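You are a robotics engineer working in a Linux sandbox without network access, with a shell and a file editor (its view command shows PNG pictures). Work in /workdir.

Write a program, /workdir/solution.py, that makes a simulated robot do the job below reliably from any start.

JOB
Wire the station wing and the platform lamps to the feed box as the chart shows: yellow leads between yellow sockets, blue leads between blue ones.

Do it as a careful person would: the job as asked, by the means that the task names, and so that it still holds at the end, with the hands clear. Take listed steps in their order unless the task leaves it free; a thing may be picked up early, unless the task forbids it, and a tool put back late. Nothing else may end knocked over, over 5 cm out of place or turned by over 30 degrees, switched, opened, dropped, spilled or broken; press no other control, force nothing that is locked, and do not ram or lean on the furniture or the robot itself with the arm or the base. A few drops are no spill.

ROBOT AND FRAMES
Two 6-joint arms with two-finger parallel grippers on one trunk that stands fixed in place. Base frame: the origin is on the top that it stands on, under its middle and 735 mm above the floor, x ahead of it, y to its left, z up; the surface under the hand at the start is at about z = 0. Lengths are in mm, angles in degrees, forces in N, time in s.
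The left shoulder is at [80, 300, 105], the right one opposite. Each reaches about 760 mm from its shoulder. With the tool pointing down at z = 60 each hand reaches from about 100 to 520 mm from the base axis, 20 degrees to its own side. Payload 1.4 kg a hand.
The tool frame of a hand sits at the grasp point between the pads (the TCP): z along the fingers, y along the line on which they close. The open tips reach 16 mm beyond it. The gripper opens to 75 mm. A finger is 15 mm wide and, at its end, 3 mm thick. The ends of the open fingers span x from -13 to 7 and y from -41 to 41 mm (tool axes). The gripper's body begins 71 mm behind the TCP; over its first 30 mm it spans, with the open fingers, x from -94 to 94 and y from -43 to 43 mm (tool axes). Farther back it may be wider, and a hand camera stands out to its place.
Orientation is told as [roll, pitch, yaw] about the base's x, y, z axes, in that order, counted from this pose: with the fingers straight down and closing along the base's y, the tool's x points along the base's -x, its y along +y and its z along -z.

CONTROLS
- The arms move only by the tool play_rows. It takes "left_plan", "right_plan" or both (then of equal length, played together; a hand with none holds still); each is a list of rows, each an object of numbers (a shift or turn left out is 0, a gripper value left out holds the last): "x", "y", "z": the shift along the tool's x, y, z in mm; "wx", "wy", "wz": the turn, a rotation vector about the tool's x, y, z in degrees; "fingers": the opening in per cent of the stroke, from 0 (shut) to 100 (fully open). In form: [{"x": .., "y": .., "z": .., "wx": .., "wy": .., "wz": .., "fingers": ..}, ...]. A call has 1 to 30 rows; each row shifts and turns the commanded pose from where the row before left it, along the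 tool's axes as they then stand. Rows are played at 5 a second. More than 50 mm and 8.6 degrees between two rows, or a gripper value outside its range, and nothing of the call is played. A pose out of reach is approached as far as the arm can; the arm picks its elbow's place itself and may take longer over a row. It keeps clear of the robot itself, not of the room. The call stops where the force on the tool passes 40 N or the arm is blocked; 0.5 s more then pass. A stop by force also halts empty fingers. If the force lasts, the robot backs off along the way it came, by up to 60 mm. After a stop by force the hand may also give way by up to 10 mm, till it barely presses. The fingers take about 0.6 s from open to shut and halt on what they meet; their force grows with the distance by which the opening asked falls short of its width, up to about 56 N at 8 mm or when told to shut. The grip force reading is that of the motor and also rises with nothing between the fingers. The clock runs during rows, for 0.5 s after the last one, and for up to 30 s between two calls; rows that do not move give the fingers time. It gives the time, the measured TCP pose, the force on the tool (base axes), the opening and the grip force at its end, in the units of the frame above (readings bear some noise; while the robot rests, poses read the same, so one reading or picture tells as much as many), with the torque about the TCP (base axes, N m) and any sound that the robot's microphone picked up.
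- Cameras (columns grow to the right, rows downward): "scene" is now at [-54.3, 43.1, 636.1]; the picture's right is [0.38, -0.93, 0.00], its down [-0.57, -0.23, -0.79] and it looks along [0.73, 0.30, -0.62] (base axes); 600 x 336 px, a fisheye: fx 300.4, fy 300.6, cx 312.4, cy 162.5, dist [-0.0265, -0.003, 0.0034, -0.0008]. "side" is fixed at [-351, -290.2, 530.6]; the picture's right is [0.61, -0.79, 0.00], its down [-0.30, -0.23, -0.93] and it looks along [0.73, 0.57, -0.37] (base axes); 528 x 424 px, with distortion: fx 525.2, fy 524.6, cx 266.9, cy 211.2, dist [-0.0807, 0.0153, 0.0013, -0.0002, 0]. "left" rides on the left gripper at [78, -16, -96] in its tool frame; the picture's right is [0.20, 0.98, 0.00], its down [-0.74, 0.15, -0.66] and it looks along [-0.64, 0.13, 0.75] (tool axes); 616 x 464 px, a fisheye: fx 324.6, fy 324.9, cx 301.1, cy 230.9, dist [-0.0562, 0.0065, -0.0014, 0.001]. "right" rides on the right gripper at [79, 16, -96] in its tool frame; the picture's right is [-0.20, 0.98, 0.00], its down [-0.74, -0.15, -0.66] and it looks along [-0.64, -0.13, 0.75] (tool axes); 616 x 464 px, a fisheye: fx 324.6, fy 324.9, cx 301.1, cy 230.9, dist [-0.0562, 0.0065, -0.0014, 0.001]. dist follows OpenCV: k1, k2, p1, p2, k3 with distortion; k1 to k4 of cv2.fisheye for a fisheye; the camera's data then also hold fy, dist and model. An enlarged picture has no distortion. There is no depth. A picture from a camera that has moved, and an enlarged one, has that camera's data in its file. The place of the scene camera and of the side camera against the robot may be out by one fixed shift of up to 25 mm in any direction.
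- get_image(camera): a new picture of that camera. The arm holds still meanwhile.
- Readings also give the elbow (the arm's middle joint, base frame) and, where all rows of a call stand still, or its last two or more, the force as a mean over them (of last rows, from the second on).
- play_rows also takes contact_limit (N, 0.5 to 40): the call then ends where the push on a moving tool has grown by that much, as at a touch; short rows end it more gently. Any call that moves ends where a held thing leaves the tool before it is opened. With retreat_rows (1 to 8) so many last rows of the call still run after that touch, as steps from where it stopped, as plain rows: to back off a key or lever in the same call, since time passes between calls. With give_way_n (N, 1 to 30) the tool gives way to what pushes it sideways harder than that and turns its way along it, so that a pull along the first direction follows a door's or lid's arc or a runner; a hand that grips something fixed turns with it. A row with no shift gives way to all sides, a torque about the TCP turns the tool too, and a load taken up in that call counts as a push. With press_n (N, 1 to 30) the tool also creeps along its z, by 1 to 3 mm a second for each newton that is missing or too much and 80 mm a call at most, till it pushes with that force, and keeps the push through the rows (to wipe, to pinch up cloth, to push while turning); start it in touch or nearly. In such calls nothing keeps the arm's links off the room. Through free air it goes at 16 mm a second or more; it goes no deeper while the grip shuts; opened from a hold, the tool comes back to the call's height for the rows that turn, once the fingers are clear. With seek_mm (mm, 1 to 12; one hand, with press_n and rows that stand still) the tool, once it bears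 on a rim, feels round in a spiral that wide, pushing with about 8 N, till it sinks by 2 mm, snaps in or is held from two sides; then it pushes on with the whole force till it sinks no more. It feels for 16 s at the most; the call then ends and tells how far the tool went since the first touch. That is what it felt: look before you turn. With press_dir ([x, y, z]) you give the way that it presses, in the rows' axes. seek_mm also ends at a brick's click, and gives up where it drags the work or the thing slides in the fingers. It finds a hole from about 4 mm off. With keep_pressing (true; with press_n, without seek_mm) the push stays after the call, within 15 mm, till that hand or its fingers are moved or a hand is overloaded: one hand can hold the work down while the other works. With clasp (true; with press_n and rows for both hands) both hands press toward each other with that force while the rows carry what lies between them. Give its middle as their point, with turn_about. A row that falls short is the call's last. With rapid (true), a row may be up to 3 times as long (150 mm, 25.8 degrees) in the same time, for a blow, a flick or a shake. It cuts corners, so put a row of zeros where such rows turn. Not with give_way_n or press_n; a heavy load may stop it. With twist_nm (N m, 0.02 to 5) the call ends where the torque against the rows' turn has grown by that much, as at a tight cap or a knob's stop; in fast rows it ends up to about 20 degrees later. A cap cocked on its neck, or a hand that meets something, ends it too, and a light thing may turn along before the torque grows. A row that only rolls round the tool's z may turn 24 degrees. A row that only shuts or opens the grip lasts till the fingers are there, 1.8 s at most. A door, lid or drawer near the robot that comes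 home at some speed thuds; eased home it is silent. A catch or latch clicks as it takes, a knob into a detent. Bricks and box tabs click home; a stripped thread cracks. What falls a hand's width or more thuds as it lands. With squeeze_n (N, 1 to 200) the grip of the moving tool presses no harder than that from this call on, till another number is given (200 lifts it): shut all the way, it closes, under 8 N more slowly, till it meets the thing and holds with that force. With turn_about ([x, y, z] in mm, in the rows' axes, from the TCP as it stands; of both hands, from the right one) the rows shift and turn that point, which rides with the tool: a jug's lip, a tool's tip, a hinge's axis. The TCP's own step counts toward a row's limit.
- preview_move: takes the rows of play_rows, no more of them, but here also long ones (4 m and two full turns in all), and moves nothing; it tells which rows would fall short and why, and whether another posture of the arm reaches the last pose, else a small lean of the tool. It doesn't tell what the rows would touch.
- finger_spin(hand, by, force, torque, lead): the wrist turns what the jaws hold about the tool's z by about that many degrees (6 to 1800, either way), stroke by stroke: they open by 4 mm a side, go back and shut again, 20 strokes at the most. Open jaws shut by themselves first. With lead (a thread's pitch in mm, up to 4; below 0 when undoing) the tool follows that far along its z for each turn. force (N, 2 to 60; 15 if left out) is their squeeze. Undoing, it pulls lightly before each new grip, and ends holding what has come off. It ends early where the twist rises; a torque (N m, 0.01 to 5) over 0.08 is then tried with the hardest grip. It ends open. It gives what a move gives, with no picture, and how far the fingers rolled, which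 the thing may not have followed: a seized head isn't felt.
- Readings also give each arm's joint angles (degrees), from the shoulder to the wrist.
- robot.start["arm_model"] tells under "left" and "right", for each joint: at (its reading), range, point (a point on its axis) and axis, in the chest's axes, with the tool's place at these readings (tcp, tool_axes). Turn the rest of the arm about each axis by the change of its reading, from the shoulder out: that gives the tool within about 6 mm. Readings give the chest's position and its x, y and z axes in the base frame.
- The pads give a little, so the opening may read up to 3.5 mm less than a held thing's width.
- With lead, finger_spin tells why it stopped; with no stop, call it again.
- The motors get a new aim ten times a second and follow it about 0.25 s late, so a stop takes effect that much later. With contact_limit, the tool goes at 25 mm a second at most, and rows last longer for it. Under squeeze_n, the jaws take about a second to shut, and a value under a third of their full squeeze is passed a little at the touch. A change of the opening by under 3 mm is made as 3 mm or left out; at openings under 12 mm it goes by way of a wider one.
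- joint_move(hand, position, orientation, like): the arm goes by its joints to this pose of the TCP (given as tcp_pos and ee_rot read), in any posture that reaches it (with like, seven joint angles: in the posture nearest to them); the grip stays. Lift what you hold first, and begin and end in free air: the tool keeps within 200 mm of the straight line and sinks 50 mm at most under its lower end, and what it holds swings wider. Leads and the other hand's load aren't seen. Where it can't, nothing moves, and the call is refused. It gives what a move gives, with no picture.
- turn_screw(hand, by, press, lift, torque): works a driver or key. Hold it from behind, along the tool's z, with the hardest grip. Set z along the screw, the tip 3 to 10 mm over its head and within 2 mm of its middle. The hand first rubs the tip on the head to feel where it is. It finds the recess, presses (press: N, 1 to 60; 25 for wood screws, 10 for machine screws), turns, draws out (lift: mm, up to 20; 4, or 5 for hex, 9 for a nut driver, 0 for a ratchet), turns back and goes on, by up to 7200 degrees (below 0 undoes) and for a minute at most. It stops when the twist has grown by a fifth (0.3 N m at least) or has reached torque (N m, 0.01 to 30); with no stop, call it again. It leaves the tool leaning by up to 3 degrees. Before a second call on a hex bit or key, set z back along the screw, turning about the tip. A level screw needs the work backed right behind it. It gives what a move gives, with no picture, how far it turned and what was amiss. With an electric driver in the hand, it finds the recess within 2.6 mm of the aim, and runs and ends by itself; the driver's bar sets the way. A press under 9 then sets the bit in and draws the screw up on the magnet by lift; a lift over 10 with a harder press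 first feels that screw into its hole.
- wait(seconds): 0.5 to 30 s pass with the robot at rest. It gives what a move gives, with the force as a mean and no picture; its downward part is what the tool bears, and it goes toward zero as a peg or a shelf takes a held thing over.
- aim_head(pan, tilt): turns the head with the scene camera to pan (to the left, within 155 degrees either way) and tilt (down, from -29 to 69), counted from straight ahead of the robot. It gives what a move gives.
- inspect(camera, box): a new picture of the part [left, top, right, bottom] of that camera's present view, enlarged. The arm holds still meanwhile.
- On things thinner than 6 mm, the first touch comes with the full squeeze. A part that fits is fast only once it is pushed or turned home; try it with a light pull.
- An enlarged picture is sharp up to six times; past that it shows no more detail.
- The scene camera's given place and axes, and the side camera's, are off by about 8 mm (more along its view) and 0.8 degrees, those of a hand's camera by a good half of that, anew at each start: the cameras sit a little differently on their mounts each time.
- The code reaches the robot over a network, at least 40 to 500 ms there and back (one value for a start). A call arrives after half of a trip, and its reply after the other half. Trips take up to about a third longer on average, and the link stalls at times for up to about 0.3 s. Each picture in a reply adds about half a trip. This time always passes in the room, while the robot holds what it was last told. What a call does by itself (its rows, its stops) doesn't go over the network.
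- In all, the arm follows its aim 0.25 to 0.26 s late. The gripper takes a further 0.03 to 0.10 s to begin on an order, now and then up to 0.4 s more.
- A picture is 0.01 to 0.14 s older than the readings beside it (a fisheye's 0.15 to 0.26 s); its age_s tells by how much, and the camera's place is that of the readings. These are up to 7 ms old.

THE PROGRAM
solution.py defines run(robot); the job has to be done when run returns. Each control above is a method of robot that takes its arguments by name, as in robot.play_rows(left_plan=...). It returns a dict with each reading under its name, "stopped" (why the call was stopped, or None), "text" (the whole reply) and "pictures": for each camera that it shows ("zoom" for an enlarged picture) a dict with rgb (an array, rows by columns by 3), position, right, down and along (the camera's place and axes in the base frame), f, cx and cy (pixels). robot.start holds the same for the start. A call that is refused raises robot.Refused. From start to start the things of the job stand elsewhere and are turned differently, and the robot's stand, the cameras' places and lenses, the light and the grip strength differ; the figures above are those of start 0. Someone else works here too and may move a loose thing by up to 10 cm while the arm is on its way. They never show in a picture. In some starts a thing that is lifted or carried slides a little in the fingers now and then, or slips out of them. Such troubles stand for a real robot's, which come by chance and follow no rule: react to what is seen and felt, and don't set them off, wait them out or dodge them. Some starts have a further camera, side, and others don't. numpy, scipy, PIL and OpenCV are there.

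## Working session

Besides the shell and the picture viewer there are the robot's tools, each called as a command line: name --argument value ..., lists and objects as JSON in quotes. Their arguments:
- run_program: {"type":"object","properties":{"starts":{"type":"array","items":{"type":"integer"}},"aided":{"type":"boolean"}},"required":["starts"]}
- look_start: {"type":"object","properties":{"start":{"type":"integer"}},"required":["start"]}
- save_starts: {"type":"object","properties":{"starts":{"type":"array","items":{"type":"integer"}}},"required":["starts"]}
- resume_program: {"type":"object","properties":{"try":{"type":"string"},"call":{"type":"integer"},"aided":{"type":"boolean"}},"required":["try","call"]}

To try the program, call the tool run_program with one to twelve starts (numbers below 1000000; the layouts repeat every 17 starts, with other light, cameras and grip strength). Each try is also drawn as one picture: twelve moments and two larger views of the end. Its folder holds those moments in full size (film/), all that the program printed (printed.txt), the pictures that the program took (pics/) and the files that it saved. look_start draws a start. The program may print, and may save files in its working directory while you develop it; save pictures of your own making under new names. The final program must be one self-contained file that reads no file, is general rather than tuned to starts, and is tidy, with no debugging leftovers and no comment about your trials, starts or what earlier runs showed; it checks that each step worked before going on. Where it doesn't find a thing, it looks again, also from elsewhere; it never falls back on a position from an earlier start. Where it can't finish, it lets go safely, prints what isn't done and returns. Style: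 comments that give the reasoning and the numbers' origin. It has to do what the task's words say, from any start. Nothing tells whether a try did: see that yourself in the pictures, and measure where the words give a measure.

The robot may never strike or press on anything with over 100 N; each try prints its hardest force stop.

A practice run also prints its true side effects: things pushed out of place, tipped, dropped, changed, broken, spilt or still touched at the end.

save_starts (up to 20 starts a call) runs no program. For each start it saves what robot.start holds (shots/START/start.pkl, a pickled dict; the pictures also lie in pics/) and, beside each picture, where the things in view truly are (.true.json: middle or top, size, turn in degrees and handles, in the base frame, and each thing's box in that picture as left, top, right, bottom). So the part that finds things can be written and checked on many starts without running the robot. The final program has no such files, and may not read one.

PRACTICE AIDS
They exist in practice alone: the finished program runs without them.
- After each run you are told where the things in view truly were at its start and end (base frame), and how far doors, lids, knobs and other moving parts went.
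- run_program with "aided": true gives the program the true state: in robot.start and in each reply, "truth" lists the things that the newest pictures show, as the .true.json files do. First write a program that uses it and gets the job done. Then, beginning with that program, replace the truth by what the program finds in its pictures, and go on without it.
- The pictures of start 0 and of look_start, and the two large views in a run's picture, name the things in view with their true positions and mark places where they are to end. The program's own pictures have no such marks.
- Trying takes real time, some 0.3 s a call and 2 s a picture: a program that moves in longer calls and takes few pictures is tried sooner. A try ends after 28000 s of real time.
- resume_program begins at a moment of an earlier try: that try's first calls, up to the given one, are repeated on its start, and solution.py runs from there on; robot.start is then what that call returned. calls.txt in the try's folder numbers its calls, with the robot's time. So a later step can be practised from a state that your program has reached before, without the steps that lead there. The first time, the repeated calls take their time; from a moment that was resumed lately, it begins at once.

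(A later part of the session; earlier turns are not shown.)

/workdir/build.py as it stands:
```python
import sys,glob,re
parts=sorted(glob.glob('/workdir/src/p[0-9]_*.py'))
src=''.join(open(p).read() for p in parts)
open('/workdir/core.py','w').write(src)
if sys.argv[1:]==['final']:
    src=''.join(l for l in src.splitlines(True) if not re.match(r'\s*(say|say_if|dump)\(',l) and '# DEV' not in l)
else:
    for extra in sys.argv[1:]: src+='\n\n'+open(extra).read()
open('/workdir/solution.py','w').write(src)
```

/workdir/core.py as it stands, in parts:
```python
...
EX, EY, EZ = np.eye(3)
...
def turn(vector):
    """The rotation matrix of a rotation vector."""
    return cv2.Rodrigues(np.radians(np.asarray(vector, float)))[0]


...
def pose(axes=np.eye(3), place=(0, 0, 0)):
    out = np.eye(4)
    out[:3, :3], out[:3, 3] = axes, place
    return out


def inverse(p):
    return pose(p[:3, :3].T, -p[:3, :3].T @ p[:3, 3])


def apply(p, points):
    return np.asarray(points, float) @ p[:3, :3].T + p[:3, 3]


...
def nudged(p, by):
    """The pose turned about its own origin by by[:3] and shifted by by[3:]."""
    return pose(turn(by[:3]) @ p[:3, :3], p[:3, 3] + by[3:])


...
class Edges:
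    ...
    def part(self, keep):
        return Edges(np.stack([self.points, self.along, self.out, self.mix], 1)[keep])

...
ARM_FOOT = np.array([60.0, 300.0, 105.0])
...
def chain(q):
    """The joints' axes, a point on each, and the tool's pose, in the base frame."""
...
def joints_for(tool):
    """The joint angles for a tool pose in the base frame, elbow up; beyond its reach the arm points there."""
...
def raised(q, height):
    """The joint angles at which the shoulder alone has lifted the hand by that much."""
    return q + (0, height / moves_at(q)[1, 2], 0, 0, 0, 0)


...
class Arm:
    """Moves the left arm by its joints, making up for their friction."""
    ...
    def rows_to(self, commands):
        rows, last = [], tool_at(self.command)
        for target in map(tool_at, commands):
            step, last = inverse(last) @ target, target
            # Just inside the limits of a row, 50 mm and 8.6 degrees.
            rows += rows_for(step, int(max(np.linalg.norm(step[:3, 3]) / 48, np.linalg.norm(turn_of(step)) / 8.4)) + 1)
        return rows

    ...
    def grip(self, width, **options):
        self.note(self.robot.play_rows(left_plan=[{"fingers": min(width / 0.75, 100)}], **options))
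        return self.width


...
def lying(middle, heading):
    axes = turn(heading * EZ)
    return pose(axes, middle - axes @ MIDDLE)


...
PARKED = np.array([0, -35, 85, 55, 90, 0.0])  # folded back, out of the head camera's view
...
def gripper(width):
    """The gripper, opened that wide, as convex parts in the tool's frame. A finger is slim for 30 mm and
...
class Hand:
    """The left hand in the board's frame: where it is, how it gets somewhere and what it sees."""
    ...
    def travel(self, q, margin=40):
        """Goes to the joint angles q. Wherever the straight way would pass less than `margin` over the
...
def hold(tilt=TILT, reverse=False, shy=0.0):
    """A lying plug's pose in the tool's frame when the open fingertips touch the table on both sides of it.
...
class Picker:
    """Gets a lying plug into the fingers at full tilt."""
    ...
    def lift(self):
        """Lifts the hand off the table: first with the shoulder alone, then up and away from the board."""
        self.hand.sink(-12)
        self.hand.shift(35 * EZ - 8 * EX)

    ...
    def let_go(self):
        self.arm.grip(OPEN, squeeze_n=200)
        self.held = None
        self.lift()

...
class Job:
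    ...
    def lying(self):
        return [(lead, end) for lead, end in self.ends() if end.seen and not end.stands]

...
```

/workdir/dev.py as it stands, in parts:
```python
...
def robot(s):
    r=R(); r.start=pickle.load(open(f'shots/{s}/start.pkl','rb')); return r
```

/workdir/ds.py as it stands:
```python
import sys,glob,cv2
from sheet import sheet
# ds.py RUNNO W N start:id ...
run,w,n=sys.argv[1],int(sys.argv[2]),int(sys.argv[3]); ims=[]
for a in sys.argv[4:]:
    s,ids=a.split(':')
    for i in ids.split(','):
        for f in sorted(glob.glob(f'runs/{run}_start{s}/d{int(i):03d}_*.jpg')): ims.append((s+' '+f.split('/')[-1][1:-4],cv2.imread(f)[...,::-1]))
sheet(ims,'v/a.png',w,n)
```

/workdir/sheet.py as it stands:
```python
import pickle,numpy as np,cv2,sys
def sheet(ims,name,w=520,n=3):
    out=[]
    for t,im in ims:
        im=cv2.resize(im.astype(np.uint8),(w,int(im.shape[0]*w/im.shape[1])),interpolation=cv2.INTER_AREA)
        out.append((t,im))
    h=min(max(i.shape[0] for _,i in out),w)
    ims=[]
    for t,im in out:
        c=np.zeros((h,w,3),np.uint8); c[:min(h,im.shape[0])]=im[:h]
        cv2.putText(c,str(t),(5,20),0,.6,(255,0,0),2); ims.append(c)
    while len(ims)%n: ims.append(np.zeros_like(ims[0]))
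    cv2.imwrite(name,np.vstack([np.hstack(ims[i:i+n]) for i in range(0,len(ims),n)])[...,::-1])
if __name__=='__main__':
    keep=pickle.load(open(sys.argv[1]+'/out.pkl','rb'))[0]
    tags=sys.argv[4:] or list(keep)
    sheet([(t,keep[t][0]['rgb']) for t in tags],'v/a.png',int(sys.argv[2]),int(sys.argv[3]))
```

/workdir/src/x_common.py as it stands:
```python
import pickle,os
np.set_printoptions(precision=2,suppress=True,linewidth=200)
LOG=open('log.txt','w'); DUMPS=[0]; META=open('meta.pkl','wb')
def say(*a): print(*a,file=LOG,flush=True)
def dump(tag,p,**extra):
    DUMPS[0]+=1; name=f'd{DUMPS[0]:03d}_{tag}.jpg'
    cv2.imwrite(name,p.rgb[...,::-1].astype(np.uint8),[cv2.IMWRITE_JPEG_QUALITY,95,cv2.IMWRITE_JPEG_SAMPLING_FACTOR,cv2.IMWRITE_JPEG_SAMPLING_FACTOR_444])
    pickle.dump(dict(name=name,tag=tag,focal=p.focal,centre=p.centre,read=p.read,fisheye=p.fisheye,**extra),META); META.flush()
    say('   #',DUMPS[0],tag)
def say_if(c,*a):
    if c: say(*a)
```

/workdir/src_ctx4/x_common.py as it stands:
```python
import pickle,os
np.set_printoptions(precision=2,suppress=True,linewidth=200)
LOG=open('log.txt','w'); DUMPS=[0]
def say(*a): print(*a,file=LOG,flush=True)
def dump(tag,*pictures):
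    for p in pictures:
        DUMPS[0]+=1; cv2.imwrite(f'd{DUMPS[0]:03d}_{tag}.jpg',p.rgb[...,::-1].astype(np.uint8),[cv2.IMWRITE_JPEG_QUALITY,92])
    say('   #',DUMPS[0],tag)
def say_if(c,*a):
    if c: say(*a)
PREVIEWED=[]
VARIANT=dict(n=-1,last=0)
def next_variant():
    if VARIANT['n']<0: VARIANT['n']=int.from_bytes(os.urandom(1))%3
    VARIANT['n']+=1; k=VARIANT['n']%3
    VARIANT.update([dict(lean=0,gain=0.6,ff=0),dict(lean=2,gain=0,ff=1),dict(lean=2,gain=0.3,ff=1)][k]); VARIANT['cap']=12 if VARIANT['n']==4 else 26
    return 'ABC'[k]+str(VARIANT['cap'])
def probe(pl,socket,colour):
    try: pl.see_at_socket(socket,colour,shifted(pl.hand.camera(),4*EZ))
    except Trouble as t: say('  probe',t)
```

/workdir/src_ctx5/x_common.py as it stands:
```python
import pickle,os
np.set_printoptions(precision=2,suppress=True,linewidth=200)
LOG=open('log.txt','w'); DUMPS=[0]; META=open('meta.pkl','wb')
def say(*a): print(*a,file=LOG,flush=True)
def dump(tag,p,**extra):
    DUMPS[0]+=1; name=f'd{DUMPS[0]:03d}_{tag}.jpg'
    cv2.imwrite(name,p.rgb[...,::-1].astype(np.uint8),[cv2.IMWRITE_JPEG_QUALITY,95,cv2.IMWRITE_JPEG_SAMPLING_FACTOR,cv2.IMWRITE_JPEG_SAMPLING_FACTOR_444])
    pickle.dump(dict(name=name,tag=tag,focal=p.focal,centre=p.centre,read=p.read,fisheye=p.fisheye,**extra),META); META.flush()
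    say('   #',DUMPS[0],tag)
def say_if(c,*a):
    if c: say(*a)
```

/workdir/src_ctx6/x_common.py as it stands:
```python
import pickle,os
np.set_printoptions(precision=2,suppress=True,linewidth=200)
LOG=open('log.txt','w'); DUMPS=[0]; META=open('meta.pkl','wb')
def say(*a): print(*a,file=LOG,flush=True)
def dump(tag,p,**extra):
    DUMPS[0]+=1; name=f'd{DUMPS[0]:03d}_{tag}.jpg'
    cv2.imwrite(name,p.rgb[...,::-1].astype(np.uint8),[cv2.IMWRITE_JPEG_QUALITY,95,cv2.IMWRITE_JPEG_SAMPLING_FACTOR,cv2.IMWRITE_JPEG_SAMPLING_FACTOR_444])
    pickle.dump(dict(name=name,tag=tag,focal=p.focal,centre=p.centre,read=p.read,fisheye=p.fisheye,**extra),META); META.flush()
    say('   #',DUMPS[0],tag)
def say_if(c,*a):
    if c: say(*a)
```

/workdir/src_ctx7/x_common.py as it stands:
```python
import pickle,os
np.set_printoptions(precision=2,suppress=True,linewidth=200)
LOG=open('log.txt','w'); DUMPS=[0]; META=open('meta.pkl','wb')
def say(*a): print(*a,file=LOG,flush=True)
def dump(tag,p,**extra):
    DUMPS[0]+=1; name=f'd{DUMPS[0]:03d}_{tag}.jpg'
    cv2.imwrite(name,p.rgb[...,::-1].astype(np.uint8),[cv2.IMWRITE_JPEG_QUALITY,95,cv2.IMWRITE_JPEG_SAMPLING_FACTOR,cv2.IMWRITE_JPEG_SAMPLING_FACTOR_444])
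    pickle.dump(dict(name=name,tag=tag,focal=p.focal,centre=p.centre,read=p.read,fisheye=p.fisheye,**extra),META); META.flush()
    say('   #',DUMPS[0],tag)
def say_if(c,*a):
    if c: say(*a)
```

```bash
cd /workdir && awk '/^PLUG blue LAMPS/{c++} c==1||c==2' runs/024_start114/log.txt | grep -v "survey\|option\|#" | head -24 | cut -c1-170; awk '$2>=468 && $2<=505' runs/024_start114/calls.txt | cut -c1-150 | head -5; head -3 runs/024_start114/calls.txt | cut -c1-200; grep -n "NOTE\|STOPPED" runs/024_start114/log.txt | grep -v "unseen\|search" | cut -c1-250
```

```text
PLUG blue LAMPS [-201.  -62.    5.] 105 (34.0, False, 0) 20.0 456.5
  look 0 [-0.1 -0.3  0.1 -0.3  0.3 -0. ] 0.78 370
  lying [-200.2  -63.2    6.1] 106 [0. 0.] 0.81 (0, 0, 0, 0)
  lying [-200.5  -62.1    6.2] 105 [1. 1.] 0.91 (0, 0, 0, 0)
  hover -2.7 -1.4 -1.7
  lying [-200.4  -62.3    6.4] 105 [1. 1.] 0.9 (0, 0, 0, 0)
  hover 0.3 0.5 0.1
  landed [-8.14 -2.33  5.61] [-1.4, -1.7, 13.8]
  grip 0.0 477.6
TROUBLE the plug is not in the fingers
PLUG blue LAMPS [-209.  -62.    5.] 107 (15, False, 0) 20.0 490.0
  look 0 [-0.4 -0.3  0.   0.2  1.4 -0.2] 0.6 269
  lying [-209.2  -61.3    6.7] 107 [0. 1.] 0.8 (0, 0, 0, 0)
  lying [-207.6  -61.1    6.6] 107 [0. 0.] 0.9 (0, 0, 0, 0)
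  hover 9.0 8.5 11.6
  lying [-207.9  -60.9    6.1] 107 [1. 0.] 0.87 (0, 6, 0, 0)
  hover 0.9 1.5 0.6
  landed [-1.62  4.37  3.86] [-2.0, 0.8, 0.5]
  grip 10.9 511.6
  held [ -8. -12.   0.] [ 1.4 -0.  -1.5] 0.83 10.9 new
  REGRIP at [-130.  -40.    6.] 87
  down 13.359757132972687 [-1.4, 1.6, 0.0]
  pivoted [ 1.32 -0.29 -0.29  2.45 -0.72] 9.9 11.6 [-1.4, 2.3, -0.3]
  grip 0.0 527.9
406 470.0 s play_rows
407 470.0 s inspect
408 471.9 s play_rows
409 471.9 s inspect
410 473.6 s play_rows
1 2.1 s play_rows
2 8.7 s play_rows
3 9.7 s play_rows
942:NOTE ['left hand out of reach, approached as far as the arm can: row 11 (row 11: joint 4 at its end (1 is at the shoulder); short by 9.0 mm and 2.0 degrees)']
943:NOTE anchored [-1.79 25.05  5.26  1.09 -1.56 -4.41] [ 0.1   0.15 -0.7   0.08  0.08 -0.54]
```

```bash
cd /workdir && cat dev.py | head -40; grep -h "^board" runs/024_start114/log.txt; grep -H "landed" runs/02[2-4]_start*/log.txt | python3 -c "
import sys,re
for l in sys.stdin:
    v=[float(x) for x in re.findall(r'-?\d+\.?\d*(?:e-?\d+)?',l.split('landed')[1])]
    if v[5]>10: print(l.split('/')[1],v)
"
```

```text
import core
core.say=lambda *a:None; core.say_if=lambda *a:None; core.dump=lambda *a,**k:None
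from core import *
import pickle
np.set_printoptions(precision=2,suppress=True,linewidth=200)
class R: pass
def robot(s):
    r=R(); r.start=pickle.load(open(f'shots/{s}/start.pkl','rb')); return r
board [432.04 407.99   0.  ] 0.8154043154921767
022_start63 [-7.04, 0.29, 6.99, -1.5, 0.4, 10.2]
022_start72 [-2.03, -1.46, 3.77, -0.8, -1.1, 12.7]
024_start106 [-2.34, -1.98, 11.36, -6.6, -0.3, 12.5]
024_start114 [-6.4, -0.24, 9.44, 0.4, 1.4, 14.7]
024_start114 [-8.14, -2.33, 5.61, -1.4, -1.7, 13.8]
024_start123 [-1.61, -0.14, 2.32, -1.8, 0.1, 13.7]
024_start123 [-5.29, -0.18, 6.94, -1.3, -2.6, 16.2]
024_start123 [-5.04, -0.79, 2.05, -1.0, -2.1, 12.1]
```

```bash
cd /workdir && cat > t40.py <<'E'
from dev import *
import re,glob
def nums(s): return [float(x) for x in re.findall(r'-?\d+\.?\d*(?:e-?\d+)?',s)]
rows=[]
for d in sorted(glob.glob('runs/02[1-4]_start*')):
    L=open(d+'/log.txt').read().split('\n'); board=None
    for i,l in enumerate(L):
        if l.startswith('board'):
            v=nums(l); board=pose(turn(v[3]*EZ),v[:3]); 
            # true board: use calibration shift
        if l.startswith('cal '):
            x=np.array(nums(' '.join(L[i:i+2]).split(']')[0])); b=nudged(board,x[24:30])
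        if l.startswith('PLUG'):
            p=nums(l.split('[')[1]); rev='True' in l; nudge=False
        if 'NUDGE' in l: nudge=True
        if 'landed' in l and not nudge:
            v=nums(l); tool=lying(np.array(p[:3]),p[3])@inverse(hold(p[4],rev))
            T=b@tool; q=joints_for(T); axes,pts,_=chain(q)
            corners=np.concatenate([apply(T,part.points) for part in gripper(22)])
            r=np.hypot(*(corners-ARM_FOOT)[:,:2].T); k=r.argmin()
            rows.append((v[5],d[5:],q.round(0),round(r[k]),round(corners[k,2]),round(np.hypot(*(T[:3,3]-ARM_FOOT)[:2])),np.round(pts[4]-ARM_FOOT),v[2]))
for r in sorted(rows,key=lambda r:-r[0])[:12]: print(*r)
print()
for r in sorted(rows,key=lambda r:-r[2][2])[:14]: print(*r)
E
python3 t40.py
```

```text
16.2 024_start123 [ 18.  12. 133.  62. 111. -35.] 115 165 155 [219. -69.  25.] 6.94
14.7 024_start114 [-49.  26. 113.  75.  88.   3.] 134 169 171 [196. 227.  30.] 9.44
13.8 024_start114 [ 34.   7. 139.  62. 112. -36.] 101 198 136 [ 170. -115.   28.] 5.61
13.7 024_start123 [ 28.   2. 144.  50. 121. -62.] 134 114 186 [174. -92.  26.] 2.32
12.7 022_start72 [ 19.  10. 134.  64. 111. -35.] 112 171 151 [214. -74.  31.] 3.77
12.1 024_start123 [  7.  -5. 140.  56. 101. -47.] 116 135 157 [198. -26.  61.] 2.05
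10.2 022_start63 [-49.  27. 113.  74.  88.   4.] 136 166 172 [196. 228.  26.] 6.99
9.9 023_start89 [ 18.  12. 133.  63. 110. -34.] 112 168 153 [219. -72.  28.] 3.69
9.9 024_start106 [ 28.   2. 144.  49. 121. -62.] 134 111 186 [173. -93.  22.] 0.92
9.4 024_start106 [ 17.  14. 132.  62. 110. -33.] 113 161 155 [224. -68.  21.] 2.43
8.5 022_start72 [-16.  18. 109.  58.  89.  16.] 174 135 268 [313.  89.  79.] 5.49
8.4 022_start63 [ 27.  13. 133.  64. 108. -29.] 96 165 140 [ 203. -104.   24.] 2.42

1.7 024_start111 [  30.  -11.  150.   34.  113. -109.] 136 76 242 [160. -94.  43.] 0.42
1.4 022_start77 [  30.  -12.  149.   36.  114. -109.] 136 81 242 [160. -93.  48.] -0.47
2.0 023_start94 [  30.  -13.  149.   36.  114. -110.] 136 83 243 [161. -93.  50.] -0.02
1.8 022_start62 [  49.   -5.  148.   27.  122. -107.] 159 59 268 [ 136. -154.   29.] 0.98
7.3 024_start104 [  52.  -16.  147.   45.  104. -108.] 124 103 217 [ 109. -138.   65.] 0.18
1.3 022_start53 [  53.  -16.  146.   46.  104. -106.] 127 107 217 [ 107. -142.   69.] -0.08
0.5 024_start114 [ 24. -13. 146.  58. 101. -48.] 86 86 128 [152. -68.  64.] 3.86
9.9 024_start106 [ 28.   2. 144.  49. 121. -62.] 134 111 186 [173. -93.  22.] 0.92
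13.7 024_start123 [ 28.   2. 144.  50. 121. -62.] 134 114 186 [174. -92.  26.] 2.32
3.3 022_start72 [ 29.   0. 143.  53. 120. -61.] 132 121 182 [170. -95.  33.] 0.88
5.4 023_start89 [ 28.   1. 143.  52. 120. -61.] 133 118 184 [172. -93.  29.] 0.3
4.2 022_start67 [ -2.   4. 142.  22.  58. 112.] 196 142 308 [242.   7.  21.] 0.53
6.4 023_start101 [  2.   3. 142.  51.  59.  62.] 141 115 192 [203.  -8.  26.] 0.56
4.9 023_start101 [ -2.   4. 141.  25.  57. 110.] 196 55 305 [242.  10.  25.] 0.49
```

```bash
cd /workdir && sed -n 408,420p runs/024_start114/calls.txt; cat > src/x11.py <<'E'
def run(robot):
    print(robot.start['text'])
    arm=Arm(robot); print(arm.q)
    for k in (3,6,10):
        rows=arm.rows_to([raised(arm.q,-k)])
        print(k,robot.preview_move(left_plan=rows)['text'])
E
python3 build.py src/x_common.py src/x11.py
```

```text
408 471.9 s play_rows
409 471.9 s inspect
410 473.6 s play_rows
411 475.1 s play_rows
412 476.7 s play_rows
413 477.6 s play_rows
414 479.1 s play_rows
415 480.9 s play_rows
416 481.9 s play_rows
417 483.4 s play_rows
418 485.6 s play_rows
419 490.0 s play_rows
420 490.1 s get_image
```

resume_program --try "024_start114" --call 412

```text
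start 114: the program ran to its end; ended at 477 s after 3 calls; force stops 0; side effects: none; picture: runs/025_start114/film.png
truly, at the start (base frame, mm): yellow lead middle [148.0, 565.0, 2.0]; yellow plug middle [185.0, 415.0, 6.0], turned -158.0 degrees; yellow plug middle [222.0, 430.0, 6.0], turned -158.0 degrees; yellow lead middle [280.0, 206.0, 3.0]; yellow plug middle [313.0, 348.0, 6.0], turned 167.0 degrees; yellow plug middle [348.0, 351.0, 6.0], turned 164.0 degrees; blue lead middle [326.0, 648.0, 2.0]; blue plug middle [294.0, 497.0, 6.0], turned 175.0 degrees; blue plug middle [333.0, 493.0, 6.0], turned 175.0 degrees; blue lead middle [282.0, 183.0, 3.0]; blue plug middle [209.0, 321.0, 6.0], turned -166.0 degrees; blue plug middle [249.0, 332.0, 6.0], turned -162.0 degrees
truly, at the end (base frame, mm): yellow lead middle [394.0, 497.0, 60.0]; yellow plug middle [411.0, 319.0, 52.0], turned 131.0 degrees; yellow plug middle [411.0, 612.0, 52.0], turned 87.0 degrees; yellow lead middle [354.0, 141.0, 22.0]; yellow plug middle [328.0, 308.0, 6.0], turned -152.0 degrees; yellow plug middle [411.0, 182.0, 52.0], turned -87.0 degrees; blue lead middle [390.0, 474.0, 59.0]; blue plug middle [411.0, 284.0, 52.0], turned 115.0 degrees; blue plug middle [411.0, 578.0, 52.0], turned 92.0 degrees; blue lead middle [309.0, 145.0, 19.0]; blue plug middle [209.0, 321.0, 6.0], turned -165.0 degrees; blue plug middle [411.0, 148.0, 52.0], turned -87.0 degrees; wiring chart middle [636.0, 380.0, 133.0], turned -90.0 degrees
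t: 476.7
left_tcp_pos: [214.3, 297.3, 20.1]
left_ee_rot: [-1.6, 39.7, -77.6]
left_contact_force: [-2.4, -2.1, 13.5]
left_mean force: [-1.34, -1.56, 14.05]
left_ft_torque: [-1.42, -0.75, -0.21]
left_gripper_width: 21.8
left_grasp_force: 0.0
left_joint angles: [36.3, 16.3, 0.0, 131.8, 64.7, 113.7, -33.7]
left_elbow: [135.8, 243.9, 357.9]
right_tcp_pos: [310.0, -299.0, 300.3]
right_ee_rot: [0.2, -30.1, -0.1]
right_contact_force: [0.2, -0.1, -0.5]
right_mean force: [0.36, -0.02, -0.18]
right_ft_torque: [0.02, 0.02, -0.03]
right_gripper_width: 75.0
right_grasp_force: 0.1
right_joint angles: [0.1, -9.5, 0.0, 72.6, 86.9, 89.9, 0.2]
right_elbow: [36.1, -299.9, 365.1]
left joints allow a turn about the tool's z of: [80.0, -160.0]
chest position: [0.1, 0.0, 105.1]
chest axes: [[1.0, 0.0, 0.0001], [0.0, 1.0, 0.0001], [-0.0001, -0.0001, 1.0]]
head pan, tilt: [25.1, 52.0]
[ 36.24  16.3  131.82  64.79 113.64 -33.71]
3 every row is in reach
6 every row is in reach
10 every row is in reach
```

```bash
cd /workdir && cat > src/x11.py <<'E'
def run(robot):
    import types
    arm=Arm(robot)
    robot.start["pictures"]={"left":robot.get_image(camera="left")["pictures"]["left"]}
    hand=Hand(robot,arm,pose(turn(0*EZ),(411,380,0)))
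    old=Arm.note
    def note(self,reply):
        r=old(self,reply)
        print(reply['t'],self.q.round(1),(self.command-self.q).round(1),[l for l in reply['text'].split('\n') if not l.startswith(('left_','right_','t:','chest','head','left joints'))])
        return r
    Arm.note=note
    p=Picker(hand); arm.grip(0); p.lift(); p.let_go(); hand.travel(PARKED)
E
python3 build.py src/x_common.py src/x11.py
```

```text
(no output)
```

resume_program --try "024_start114" --call 412

```text
start 114: the program ran to its end; ended at 491 s after 8 calls; force stops 0; side effects: none; picture: runs/026_start114/film.png
truly, at the start (base frame, mm): yellow lead middle [148.0, 565.0, 2.0]; yellow plug middle [185.0, 415.0, 6.0], turned -158.0 degrees; yellow plug middle [222.0, 430.0, 6.0], turned -158.0 degrees; yellow lead middle [280.0, 206.0, 3.0]; yellow plug middle [313.0, 348.0, 6.0], turned 167.0 degrees; yellow plug middle [348.0, 351.0, 6.0], turned 164.0 degrees; blue lead middle [326.0, 648.0, 2.0]; blue plug middle [294.0, 497.0, 6.0], turned 175.0 degrees; blue plug middle [333.0, 493.0, 6.0], turned 175.0 degrees; blue lead middle [282.0, 183.0, 3.0]; blue plug middle [209.0, 321.0, 6.0], turned -166.0 degrees; blue plug middle [249.0, 332.0, 6.0], turned -162.0 degrees
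truly, at the end (base frame, mm): yellow lead middle [394.0, 497.0, 60.0]; yellow plug middle [411.0, 319.0, 52.0], turned 131.0 degrees; yellow plug middle [411.0, 612.0, 52.0], turned 87.0 degrees; yellow lead middle [354.0, 141.0, 22.0]; yellow plug middle [328.0, 308.0, 6.0], turned -152.0 degrees; yellow plug middle [411.0, 182.0, 52.0], turned -87.0 degrees; blue lead middle [390.0, 474.0, 59.0]; blue plug middle [411.0, 284.0, 52.0], turned 115.0 degrees; blue plug middle [411.0, 578.0, 52.0], turned 92.0 degrees; blue lead middle [307.0, 146.0, 18.0]; blue plug middle [209.0, 323.0, 6.0], turned -165.0 degrees; blue plug middle [411.0, 148.0, 52.0], turned -87.0 degrees; scatter jar middle [703.0, 271.0, 396.0], turned -93.0 degrees; scatter jar middle [703.0, 377.0, 396.0], turned -84.0 degrees; scatter jar middle [703.0, 165.0, 396.0], turned -102.0 degrees; model goods van middle [702.0, 323.0, 527.0], turned 90.0 degrees
477.9 [ 36.5  17.5 131.5  66.2 115.2 -33.2] [-0.3 -1.2  0.3 -1.4 -1.5 -0.5] []
479.4 [ 36.5  13.6 132.5  64.5 115.3 -33. ] [-0.2 -4.2 -0.7  0.3 -1.4 -0.7] []
481.2 [ 38.    9.8 131.1  72.  114.8 -31.4] [ 0.2 -4.2 -2.   3.  -1.4  0.4] []
482.1 [ 38.1   9.3 131.   72.1 114.7 -31.4] [-0.  -3.6 -1.9  2.9 -1.4  0.4] []
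483.7 [ 38.    4.7 130.9  72.2 114.8 -31.2] [ 0.1 -4.  -1.2  1.3 -1.3  0.3] []
485.5 [ 39.7   1.9 128.7  79.8 114.3 -29.7] [ 0.1 -3.7 -2.6  3.2 -1.5  0.7] []
490.5 [  6.7 -35.9  86.3  54.3  96.5  -0. ] [-7.1 -0.6 -2.6 -0.8 -7.8  0.9] []
```

```bash
cd /workdir && grep "landed\|^  grip\|NOTE anch\|STOPPED" runs/024_start111/log.txt | cut -c1-150 | tail -42 | awk '/landed/{printf "\n"} {printf "%s ",$0}' | cut -c1-260; echo; python3 piv3.py runs/024_start111 | cut -c1-190
```

```text
  landed [-2.69  0.33  2.21] [-0.3, 0.8, 1.8]   grip 9.9 1019.3 STOPPED stopped in row 15 (left hand): the held thing left the tool; the comma 1038.7 [ -4.1  13.4 -10.6  12.9 -11.4  -9.5] [-0.2, 0.5, 2.1]   grip 10.2 1042.9 NOTE anchored [-0.44 -1.85 -1.7   1.
  landed [-2.17  1.73  0.17] [1.2, 0.9, 1.8]   grip 11.5 1089.7 
  landed [-0.99  0.94  0.01] [-0.3, 1.1, 3.9]   grip 11.5 1165.0   grip 10.2 1182.9 STOPPED stopped in row 12 (left hand): the held thing left the tool; the comma 1191.0 [ 33.7 -16.3  40.5 -54.2  38.3 -14.6] [0.8, 0.6, -0.3] NOTE anchored [0. 0. 0. 0. 0. 0.] [
  landed [-1.27 -0.24  0.66] [-0.2, 1.0, 1.4]   grip 11.5 1235.0   grip 11.2 STOPPED stopped in row 4 (left hand): the force on the tool passed its limit a 1333.3 [ 0.1  8.8  6.7  7.8  4.2 -0.3] [0.6, -0.9, 3.6] NOTE anchored [-0.38 -2.83 -1.56  0.95 -1.44 -0.
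  landed [-0.17  0.17  1.98] [-0.5, -0.1, 0.7]   grip 11.5 1425.9   grip 10.2 1446.7 
  landed [-2.2  -0.36  3.53] [-0.4, 0.6, 1.1]   grip 10.6 1493.0   grip 0.0 1517.0 
  landed [-7.82  4.67 14.32] [-2.8, -0.7, -0.1]   grip 0.0 1558.8 
  landed [-0.19  5.86 17.13] [-3.6, 1.1, 0.2]   grip 0.0 1596.5 
  landed [-10.31   8.55  11.93] [-1.5, 0.4, 0.7]   grip 0.0 1634.4 
  landed [-6.7  25.9  17.62] [-5.0, -1.9, -1.8]   grip 0.0 1671.4 
  landed [-14.1   17.73  10.43] [-0.9, 0.6, 1.0]   grip 0.0 1712.1 
  landed [ 0.38  7.71 17.35] [-4.1, -0.3, -0.3]   grip 0.0 1751.1 
  landed [-0.57  6.45 14.34] [-3.6, -0.6, 0.2]   grip 0.0 1789.2 
  landed [-7.67  4.23 12.45] [-3.3, -0.1, -0.3]   grip 0.0 1853.4 
  landed [-9.98  7.86 12.78] [-1.3, 0.1, 0.9]   grip 0.0 1930.7 

111      tilt   5 turn    0 way  81 |  -2.0 -29.0   0.0   0.3  -0.5   1.9 11.5 | dn   0.0 pv  -0.0  12.5 |   0.0   3.0   0.0   0.6  -0.6   0.2   0.9  11.5 16 17
111      tilt  25 turn    0 way  37 |  -3.0 -10.0   0.0   1.3  -0.3   0.6 11.5 | dn  -0.7 pv  -0.1  12.5 |   0.0   4.0   1.0   0.6  -0.3   0.3   0.9  11.5 39 40
111      tilt  15 turn   40 way  51 |  -0.0 -18.0   0.0   3.0  -0.2  -0.6 11.2 | dn   1.5 pv   1.3  12.2 |   0.0   0.0   1.0   5.1  -0.1  -0.9   0.9  11.5 51 52
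111  BAD tilt -25 turn   40 way  87 |   0.0 -58.0   0.0   2.9  -0.1   0.1 11.2 | dn   0.7 pv  -1.4  12.5 |  26.0  -9.0   3.0   0.6  -0.1   3.7   0.8  10.2 64 65
111  BAD tilt  15 turn   20 way  13 |   2.0 -18.0  -1.0   2.5  -0.1  -1.4 11.2 | dn   2.3 pv  -0.4  12.2 |  -4.0  -8.0   1.0   1.6   0.0  -1.0   0.9  11.5 71 72
111  BAD tilt  15 turn   20 way  33 |   1.0 -18.0   0.0   2.0  -0.1  -0.0 11.2 | dn   1.2 pv   1.3  12.2 |  -2.0  -9.0   1.0   2.2   0.0  -0.6   0.9  11.5 77 78
111  BAD tilt  15 turn   40 way  62 |   0.0 -17.0   0.0   2.5  -0.0  -0.3 11.2 | dn   1.3 pv   1.0  12.2 |   3.0   1.0   1.0   5.6   0.1  -0.5   0.9  11.2 85 86
111      tilt  15 turn    0 way  38 |   2.0 -17.0   1.0  -0.2  -0.0   0.9 11.5 | dn  -0.3 pv  -0.1  12.5 |   1.0   1.0   1.0  -1.7   0.0   0.4   0.9  11.5 92 93
111  BAD tilt -25 turn   40 way  45 |   4.0 -58.0   3.0   5.0  -0.0   1.2 10.9 | dn   2.1 pv  -1.2  12.2 |  -1.0  -7.0   1.0   3.8   0.2   1.5   0.8  11.5 105 106
111  BAD tilt  15 turn   10 way  23 |   2.0 -18.0   1.0   0.0   0.1   1.6 11.5 | dn  -0.9 pv   2.0  12.2 |  -0.0  -8.0   0.0   0.3   0.1   1.7   0.9  12.5 112 113
111  BAD tilt  15 turn    0 way  47 |   2.0 -18.0   0.0   1.6   0.1   0.3 11.5 | dn   0.8 pv   1.7  12.2 |  -0.0 -10.0   1.0   0.1   0.1   2.1   0.9  11.5 119 120
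111  BAD tilt -25 turn   40 way  74 |  28.0 -56.0  16.0   3.8   0.1   0.8 9.9 | dn   2.1 pv   3.8  10.9 |  29.0 -14.0   4.0   2.8   0.1   1.3   0.8  10.2 126 127
111      tilt  15 turn   10 way  26 |  -1.0 -19.0   0.0   0.7   0.0   2.6 11.5 | dn  -1.2 pv   1.5  12.2 |  32.0  -1.0   1.0   0.3   0.0   2.6   0.9  10.2 147 148
111  BAD tilt  15 turn   40 way  48 |  -1.0 -15.0   0.0   0.3   0.0  -0.5 11.2 | dn   2.1 pv  -2.4  11.5 |  29.0  -8.0   3.0  -3.0   0.0   1.8   0.8  10.2 186 187
111  BAD tilt -25 turn   30 way  36 |   2.0 -58.0   0.0   5.1   0.1   0.4 10.6 | dn   6.2 pv  13.2   0.0 |  193
```

```bash
cd /workdir && for s in 103 104 111 120; do echo "== $s"; awk '/^  SEAT /{p=1} p&&!/#|look/{print} /SEATED/{p=0}' runs/024_start$s/log.txt | cut -c1-150 | head -${N:-34}; done | sed 's/  */ /g' | head -120
```

```text
== 103
 SEAT -94.95 7.5 26 0
 seat 25 [ 0.6 -0.8 -0.4 -9.7 1.6 23.8]
 seat 0 [ 0.3 -0.3 0.1 0.6 0.3 2.7]
 seat 0 [-0.3 0.2 -0. -0.6 -1.7 -1.6]
 seat 0 [-0.5 0. -0.2 -1. -0.5 -1. ]
 grip 10.2
 press 6 True [0. 2.6 2.1 1.3 0.5 0. ] [-0.9 0.2 8.3]
 press 10 True [ 0.1 3.6 2.9 3.3 1. -0.1] [-1.8 0.9 11.5]
 press 14 True [-0. 4.7 4. 5. 1.3 0.1] [-1.6 0. 20. ]
 press 17 True [ 0. 5.7 4.6 6.1 1.6 -0. ] [-3.3 -0.8 21.3]
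 press 20 True [0.1 5.8 5.2 7.5 1.8 0.1] [-2. 0.2 23.5]
 press 23 True [-0. 7.1 6. 9. 2.2 0. ] [-1.6 0.4 27. ]
 press 26 True [ 0. 8.1 6.6 10.3 2.4 0. ] [-2.3 -0.9 30.3]
 press 29 True [ 0. 8.8 7.4 11.5 2.7 0. ] [-2.8 -0.8 32.9]
 press 32 True [-0.1 9.6 8.1 12.9 3. 0.1] [-2.9 -0.5 37. ]
 press 35 True [ 0.2 10.4 8.7 14.2 3.3 0.2] [-3.8 -0.6 39.3]
 held [29. 19. -5.] [-6. -0.3 0.4] 0.63 10.1 new
 socket tip [-0.2 0.4 -5.7] lean [6.8 0.2] 0.83 418 [-3.0, 2.3, 39.3]
 SEATED False 7.5 877.3
 SEAT -94.95 7.5 26 0
 seat 25 [ 0.6 -0.6 -0.4 -10.6 0.6 23.7]
 seat 0 [-0.2 -0. -0. -0.7 -0.9 0.8]
 grip 10.4
 press 6 True [0. 2.7 1.9 1.6 0.5 0.1] [-0.6 0.3 7.2]
 press 10 True [0. 3.6 3. 3.2 0.9 0. ] [-2.3 -0.7 13.9]
 press 14 True [0.1 4.7 4. 5. 1.2 0. ] [-1.4 -0.7 16.6]
 press 17 True [0.1 5.6 4.5 6.4 1.5 0. ] [-2.1 -0.2 20.2]
 press 20 True [0. 6. 5.1 7.7 1.9 0. ] [-1.4 -0.6 22.1]
 press 23 True [-0. 7.1 5.9 9.1 2.1 -0. ] [-1. 0.3 25.1]
 press 26 True [ 0. 7.9 6.8 10.5 2.5 -0. ] [-2.2 -0.4 29.1]
 press 29 True [ 0. 8.8 7.5 11.7 2.8 0.1] [-1.7 -0.8 33.6]
 press 32 True [-0.1 9.6 8.2 13. 3.1 0.1] [-2.2 -0.2 35. ]
 press 35 True [-0.1 10.4 8.7 14.5 3.2 0.1] [-3.2 -0.6 38.1]
 held [30. 22. -6.] [-1.7 -0.3 -0.4] 0.74 10.2 new
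== 104
 SEAT 197.8 12.9 26 45
 seat 25 [ 0.5 -0.9 -0.2 -8.8 -4.9 27.8]
 seat 0 [ 0.4 0. 0.1 0.9 -1. 1.7]
 seat 0 [-0.4 0.2 0.1 -1.6 0.3 -2.8]
 seat 0 [-0.6 0.3 0.2 -1.3 -0.8 -4.6]
 seat 0 [ 0.2 -0.2 -0.2 1.5 0.5 0.7]
 grip 10.6
 press 6 True [-0. 3.2 2.4 1.4 -0.1 0.1] [ 0.7 -0. 9.9]
 held [34. 25. -7.] [ 0.1 -0.1 2.2] 0.65 10.6 new
 socket tip [ -0.4 -0. -11.7] lean [0.4 0.3] 0.65 150 [0.7, -0.5, 9.9]
 press 10 True [ 0. 4.7 3.3 3.6 -0.1 0.2] [-1.3 -0.6 12.8]
 held [33. 24. -7.] [ 0.2 -0.1 2.2] 0.65 10.4 kept
 socket tip [ -0.6 -0.2 -11.8] lean [0.9 0.6] 0.67 155 [-1.1, 0.5, 12.8]
 press 14 True [-0. 6.4 3.9 5.7 -0.3 0.2] [-3.6 -3.4 15.3]
 held [33. 24. -7.] [ 0.2 -0.1 2.2] 0.68 10.4 kept
 socket tip [ -0.7 -0.2 -11.8] lean [1.1 0.6] 0.67 156 [-4.6, 0.2, 15.4]
 press 17 True [ 0. 7.4 4.8 6.9 -0.1 0.3] [-1.1 -0.7 19.7]
 held [32. 24. -7.] [ 0.2 -0.1 2.2] 0.66 10.4 kept
 socket tip [ -0.7 -0.2 -12.2] lean [1. 0.6] 0.65 153 [-0.8, 0.3, 19.7]
 press 20 True [-0. 8.6 5.6 8.5 -0.2 0.3] [-2. -1.3 22.5]
 held [32. 24. -7.] [ 0.2 -0.1 2.3] 0.61 10.4 kept
 socket tip [ -0.6 -0.2 -12.2] lean [0.9 0.5] 0.65 153 [-1.9, 0.5, 22.5]
 press 23 True [-0. 9.3 6.5 9.9 -0.3 0.3] [-2.9 -3.6 23.7]
 held [32. 24. -7.] [ 0.1 -0.1 2.3] 0.62 10.4 kept
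 socket tip [ -0.6 -0.2 -12.3] lean [1. 0.5] 0.65 152 [-4.1, -0.5, 23.8]
 press 26 True [-0. 10.9 7. 11.4 -0.3 0.4] [ 1.3 1.1 28.8]
 held [32. 24. -7.] [ 0.1 -0.1 2.3] 0.59 10.4 kept
 socket tip [ -0.6 -0.3 -12.7] lean [1. 0.5] 0.65 152 [2.3, -0.1, 28.8]
 press 29 True [ 0. 12.2 7.5 12.8 -0.3 0.4] [-0.2 0.6 33.6]
 held [32. 24. -7.] [ 0.1 -0.1 2.3] 0.59 10.3 kept
 socket tip [ -0.7 -0.2 -12.8] lean [1. 0.6] 0.64 150 [1.0, 0.6, 33.6]
 press 32 True [-0. 13.3 8.4 14. -0.3 0.4] [-1.9 -1.4 32.3]
 held [32. 24. -7.] [ 0.1 -0.1 2.3] 0.59 10.3 kept
 socket tip [ -0.6 -0.3 -12.9] lean [0.9 0.6] 0.64 151 [-1.7, 0.4, 32.3]
== 111
 SEAT 94.95 12.6 26 0
 seat 25 [ 0.3 -0.5 0.1 -14.2 2.3 23.6]
 seat 0 [ 0.2 -0.4 0.1 -1.1 2.2 1.2]
 seat 0 [-0.5 0.9 -0. -2.1 -1.3 -2. ]
 seat 0 [-0.1 0.4 0.5 0.1 0.2 -4.6]
 seat 0 [ 0.2 -0.4 -0.5 0.9 -2.1 4.3]
 grip 11.2
 press 6 True [ 0.1 3. 2.1 0.9 1. -0. ] [-1. 0.4 8.4]
 held [ 6. 27. -2.] [ 4. -0. 1.3] 0.77 11.2 new
 socket tip [ -0.1 0.3 -11.5] lean [-1.2 -1.1] 0.83 346 [-0.3, 1.0, 8.4]
 press 10 True [ 0.1 4.4 2.9 2.6 1.6 -0.2] [ 0.8 0.2 14. ]
 held [ 6. 27. -2.] [4. 0. 1.3] 0.78 11.2 kept
 socket tip [ -0.1 0.2 -11.5] lean [-1.4 -0.9] 0.83 349 [1.0, -0.4, 14.0]
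 press 14 True [ 0. 5.7 3.8 4.1 2.3 -0.2] [ 0. -0.6 17.6]
 held [ 6. 27. -1.] [4. 0.1 1.3] 0.76 11.2 kept
 socket tip [ -0.1 0.2 -11.6] lean [-1.5 -0.8] 0.83 349 [-0.1, -0.4, 17.6]
 press 17 True [-0. 6.7 4.5 5.1 3. -0.2] [-2. -1.2 19.5]
 held [ 6. 27. -1.] [4. 0.1 1.3] 0.77 11.2 kept
 socket tip [ -0.1 0.2 -11.6] lean [-1.5 -0.7] 0.84 352 [-2.0, 0.6, 19.5]
 press 20 True [ 0. 7.6 5.1 6.3 3.5 -0.4] [-0.8 -0.8 21.8]
 held [ 6. 27. -1.] [3.9 0.1 1.3] 0.78 11.2 kept
 socket tip [ -0. 0.3 -11.6] lean [-1.6 -0.6] 0.84 352 [-0.8, 0.0, 21.8]
STOPPED stopped in row 4 (left hand): the force on the tool passed its limit a 1333.3 [ 0.1 8.8 6.7 7.8 4.2 -0.3] [0.6, -0.9, 3.6]
 press 23 False [0. 0. 0. 0. 0. 0.] [ 1. -0.3 3.6]
 held [30. 28. -7.] [0.4 0.2 4. ] 0.74 10.2 new
 socket tip [ -0.7 -0. -11.2] lean [-2.6 0.4] 0.83 348 [0.6, -0.9, 3.6]
 SEATED False 12.6 1341.0
 SEAT 94.95 12.6 26 0
 seat 25 [ 0.6 -0.6 0.2 -13.3 3.2 25.5]
 seat 0 [-0.3 0.2 0.3 -2.1 -0.2 -0.5]
 seat 0 [ 0. -0. -0.2 -0.5 -0.1 0.3]
 grip 10.2
 press 6 True [ 0.1 2.9 2.1 0.8 1. -0.1] [-1.6 -0.2 7.7]
 held [29. 29. -8.] [-0.2 0.2 3.6] 0.72 10.2 new
== 120
 SEAT -197.8 10.6 26 0
 seat 25 [ 2.1 -2.6 -0. -14.5 -1.7 18.6]
 seat 0 [-0.1 -0.1 -0.1 -0. 0.9 0.1]
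 grip 11.4
 press 6 True [-0.8 4.2 -1. 5.1 -1.1 -0. ] [-1.7 1.1 11.4]
 HEARD ['heard: snap'] 271.5
 press 10 True [-0.7 4.7 0.1 7.6 -1.1 -0.1] [-1.9 0.8 14.9]
 held [ 4. 23. -1.] [-4.5 -0.8 1.8] 0.72 11.4 new
 socket tip [ -0. 0.4 -13.6] lean [-0.5 -1.9] 0.87 382 [-0.8, 1.9, 14.9]
 SEATED True 13.6 280.3
 SEAT 231.8 8.7 21 45
 seat 25 [ 2. -1.9 -0.2 -16.9 -14.9 30.2]
 seat 0 [ 0.5 -0.4 0. -0.5 -1.1 3. ]
 seat 0 [ 0.4 -0.6 0.1 0.7 0.8 1.7]
```

```bash
cd /workdir && for s in 103 104 111 120; do echo "$s: $(awk '/^  SEAT /{p=1;printf " | "} p&&/# [0-9]+ held/{id=$2} /SEATED/{printf "%s",id; p=0}' runs/024_start$s/log.txt)  ins: $(awk '/# [0-9]+ held/{id=$2} /INSERTED/{printf "%s(%s) ",id,$3}' runs/024_start$s/log.txt)"; done
```

```text
103:  | 147 | 151  ins: 40(14.1) 54(14.1) 68(13.9) 80(13.9) 106(14.0) 140(7.5) 163(13.7) 186(13.7) 
104:  | 45 | 58  ins: 13(14.0) 29(12.9) 72(13.9) 86(14.0) 102(13.9) 117(13.3) 130(13.8) 143(13.6) 
111:  | 174 | 180  ins: 24(14.0) 46(13.9) 59(13.5) 100(14.0) 141(13.7) 162(12.6) 
120:  | 31 | 59 | 116 | 123 | 174 | 179 | 240  ins: 26(10.6) 53(8.7) 111(7.6) 170(6.3) 229(10.8) 253(13.7) 
```

```bash
cd /workdir && python3 ds.py 024 460 4 103:140,147 104:29,45 111:162,174 120:111,116,170,174,26,53
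```

```text
(no output)
```

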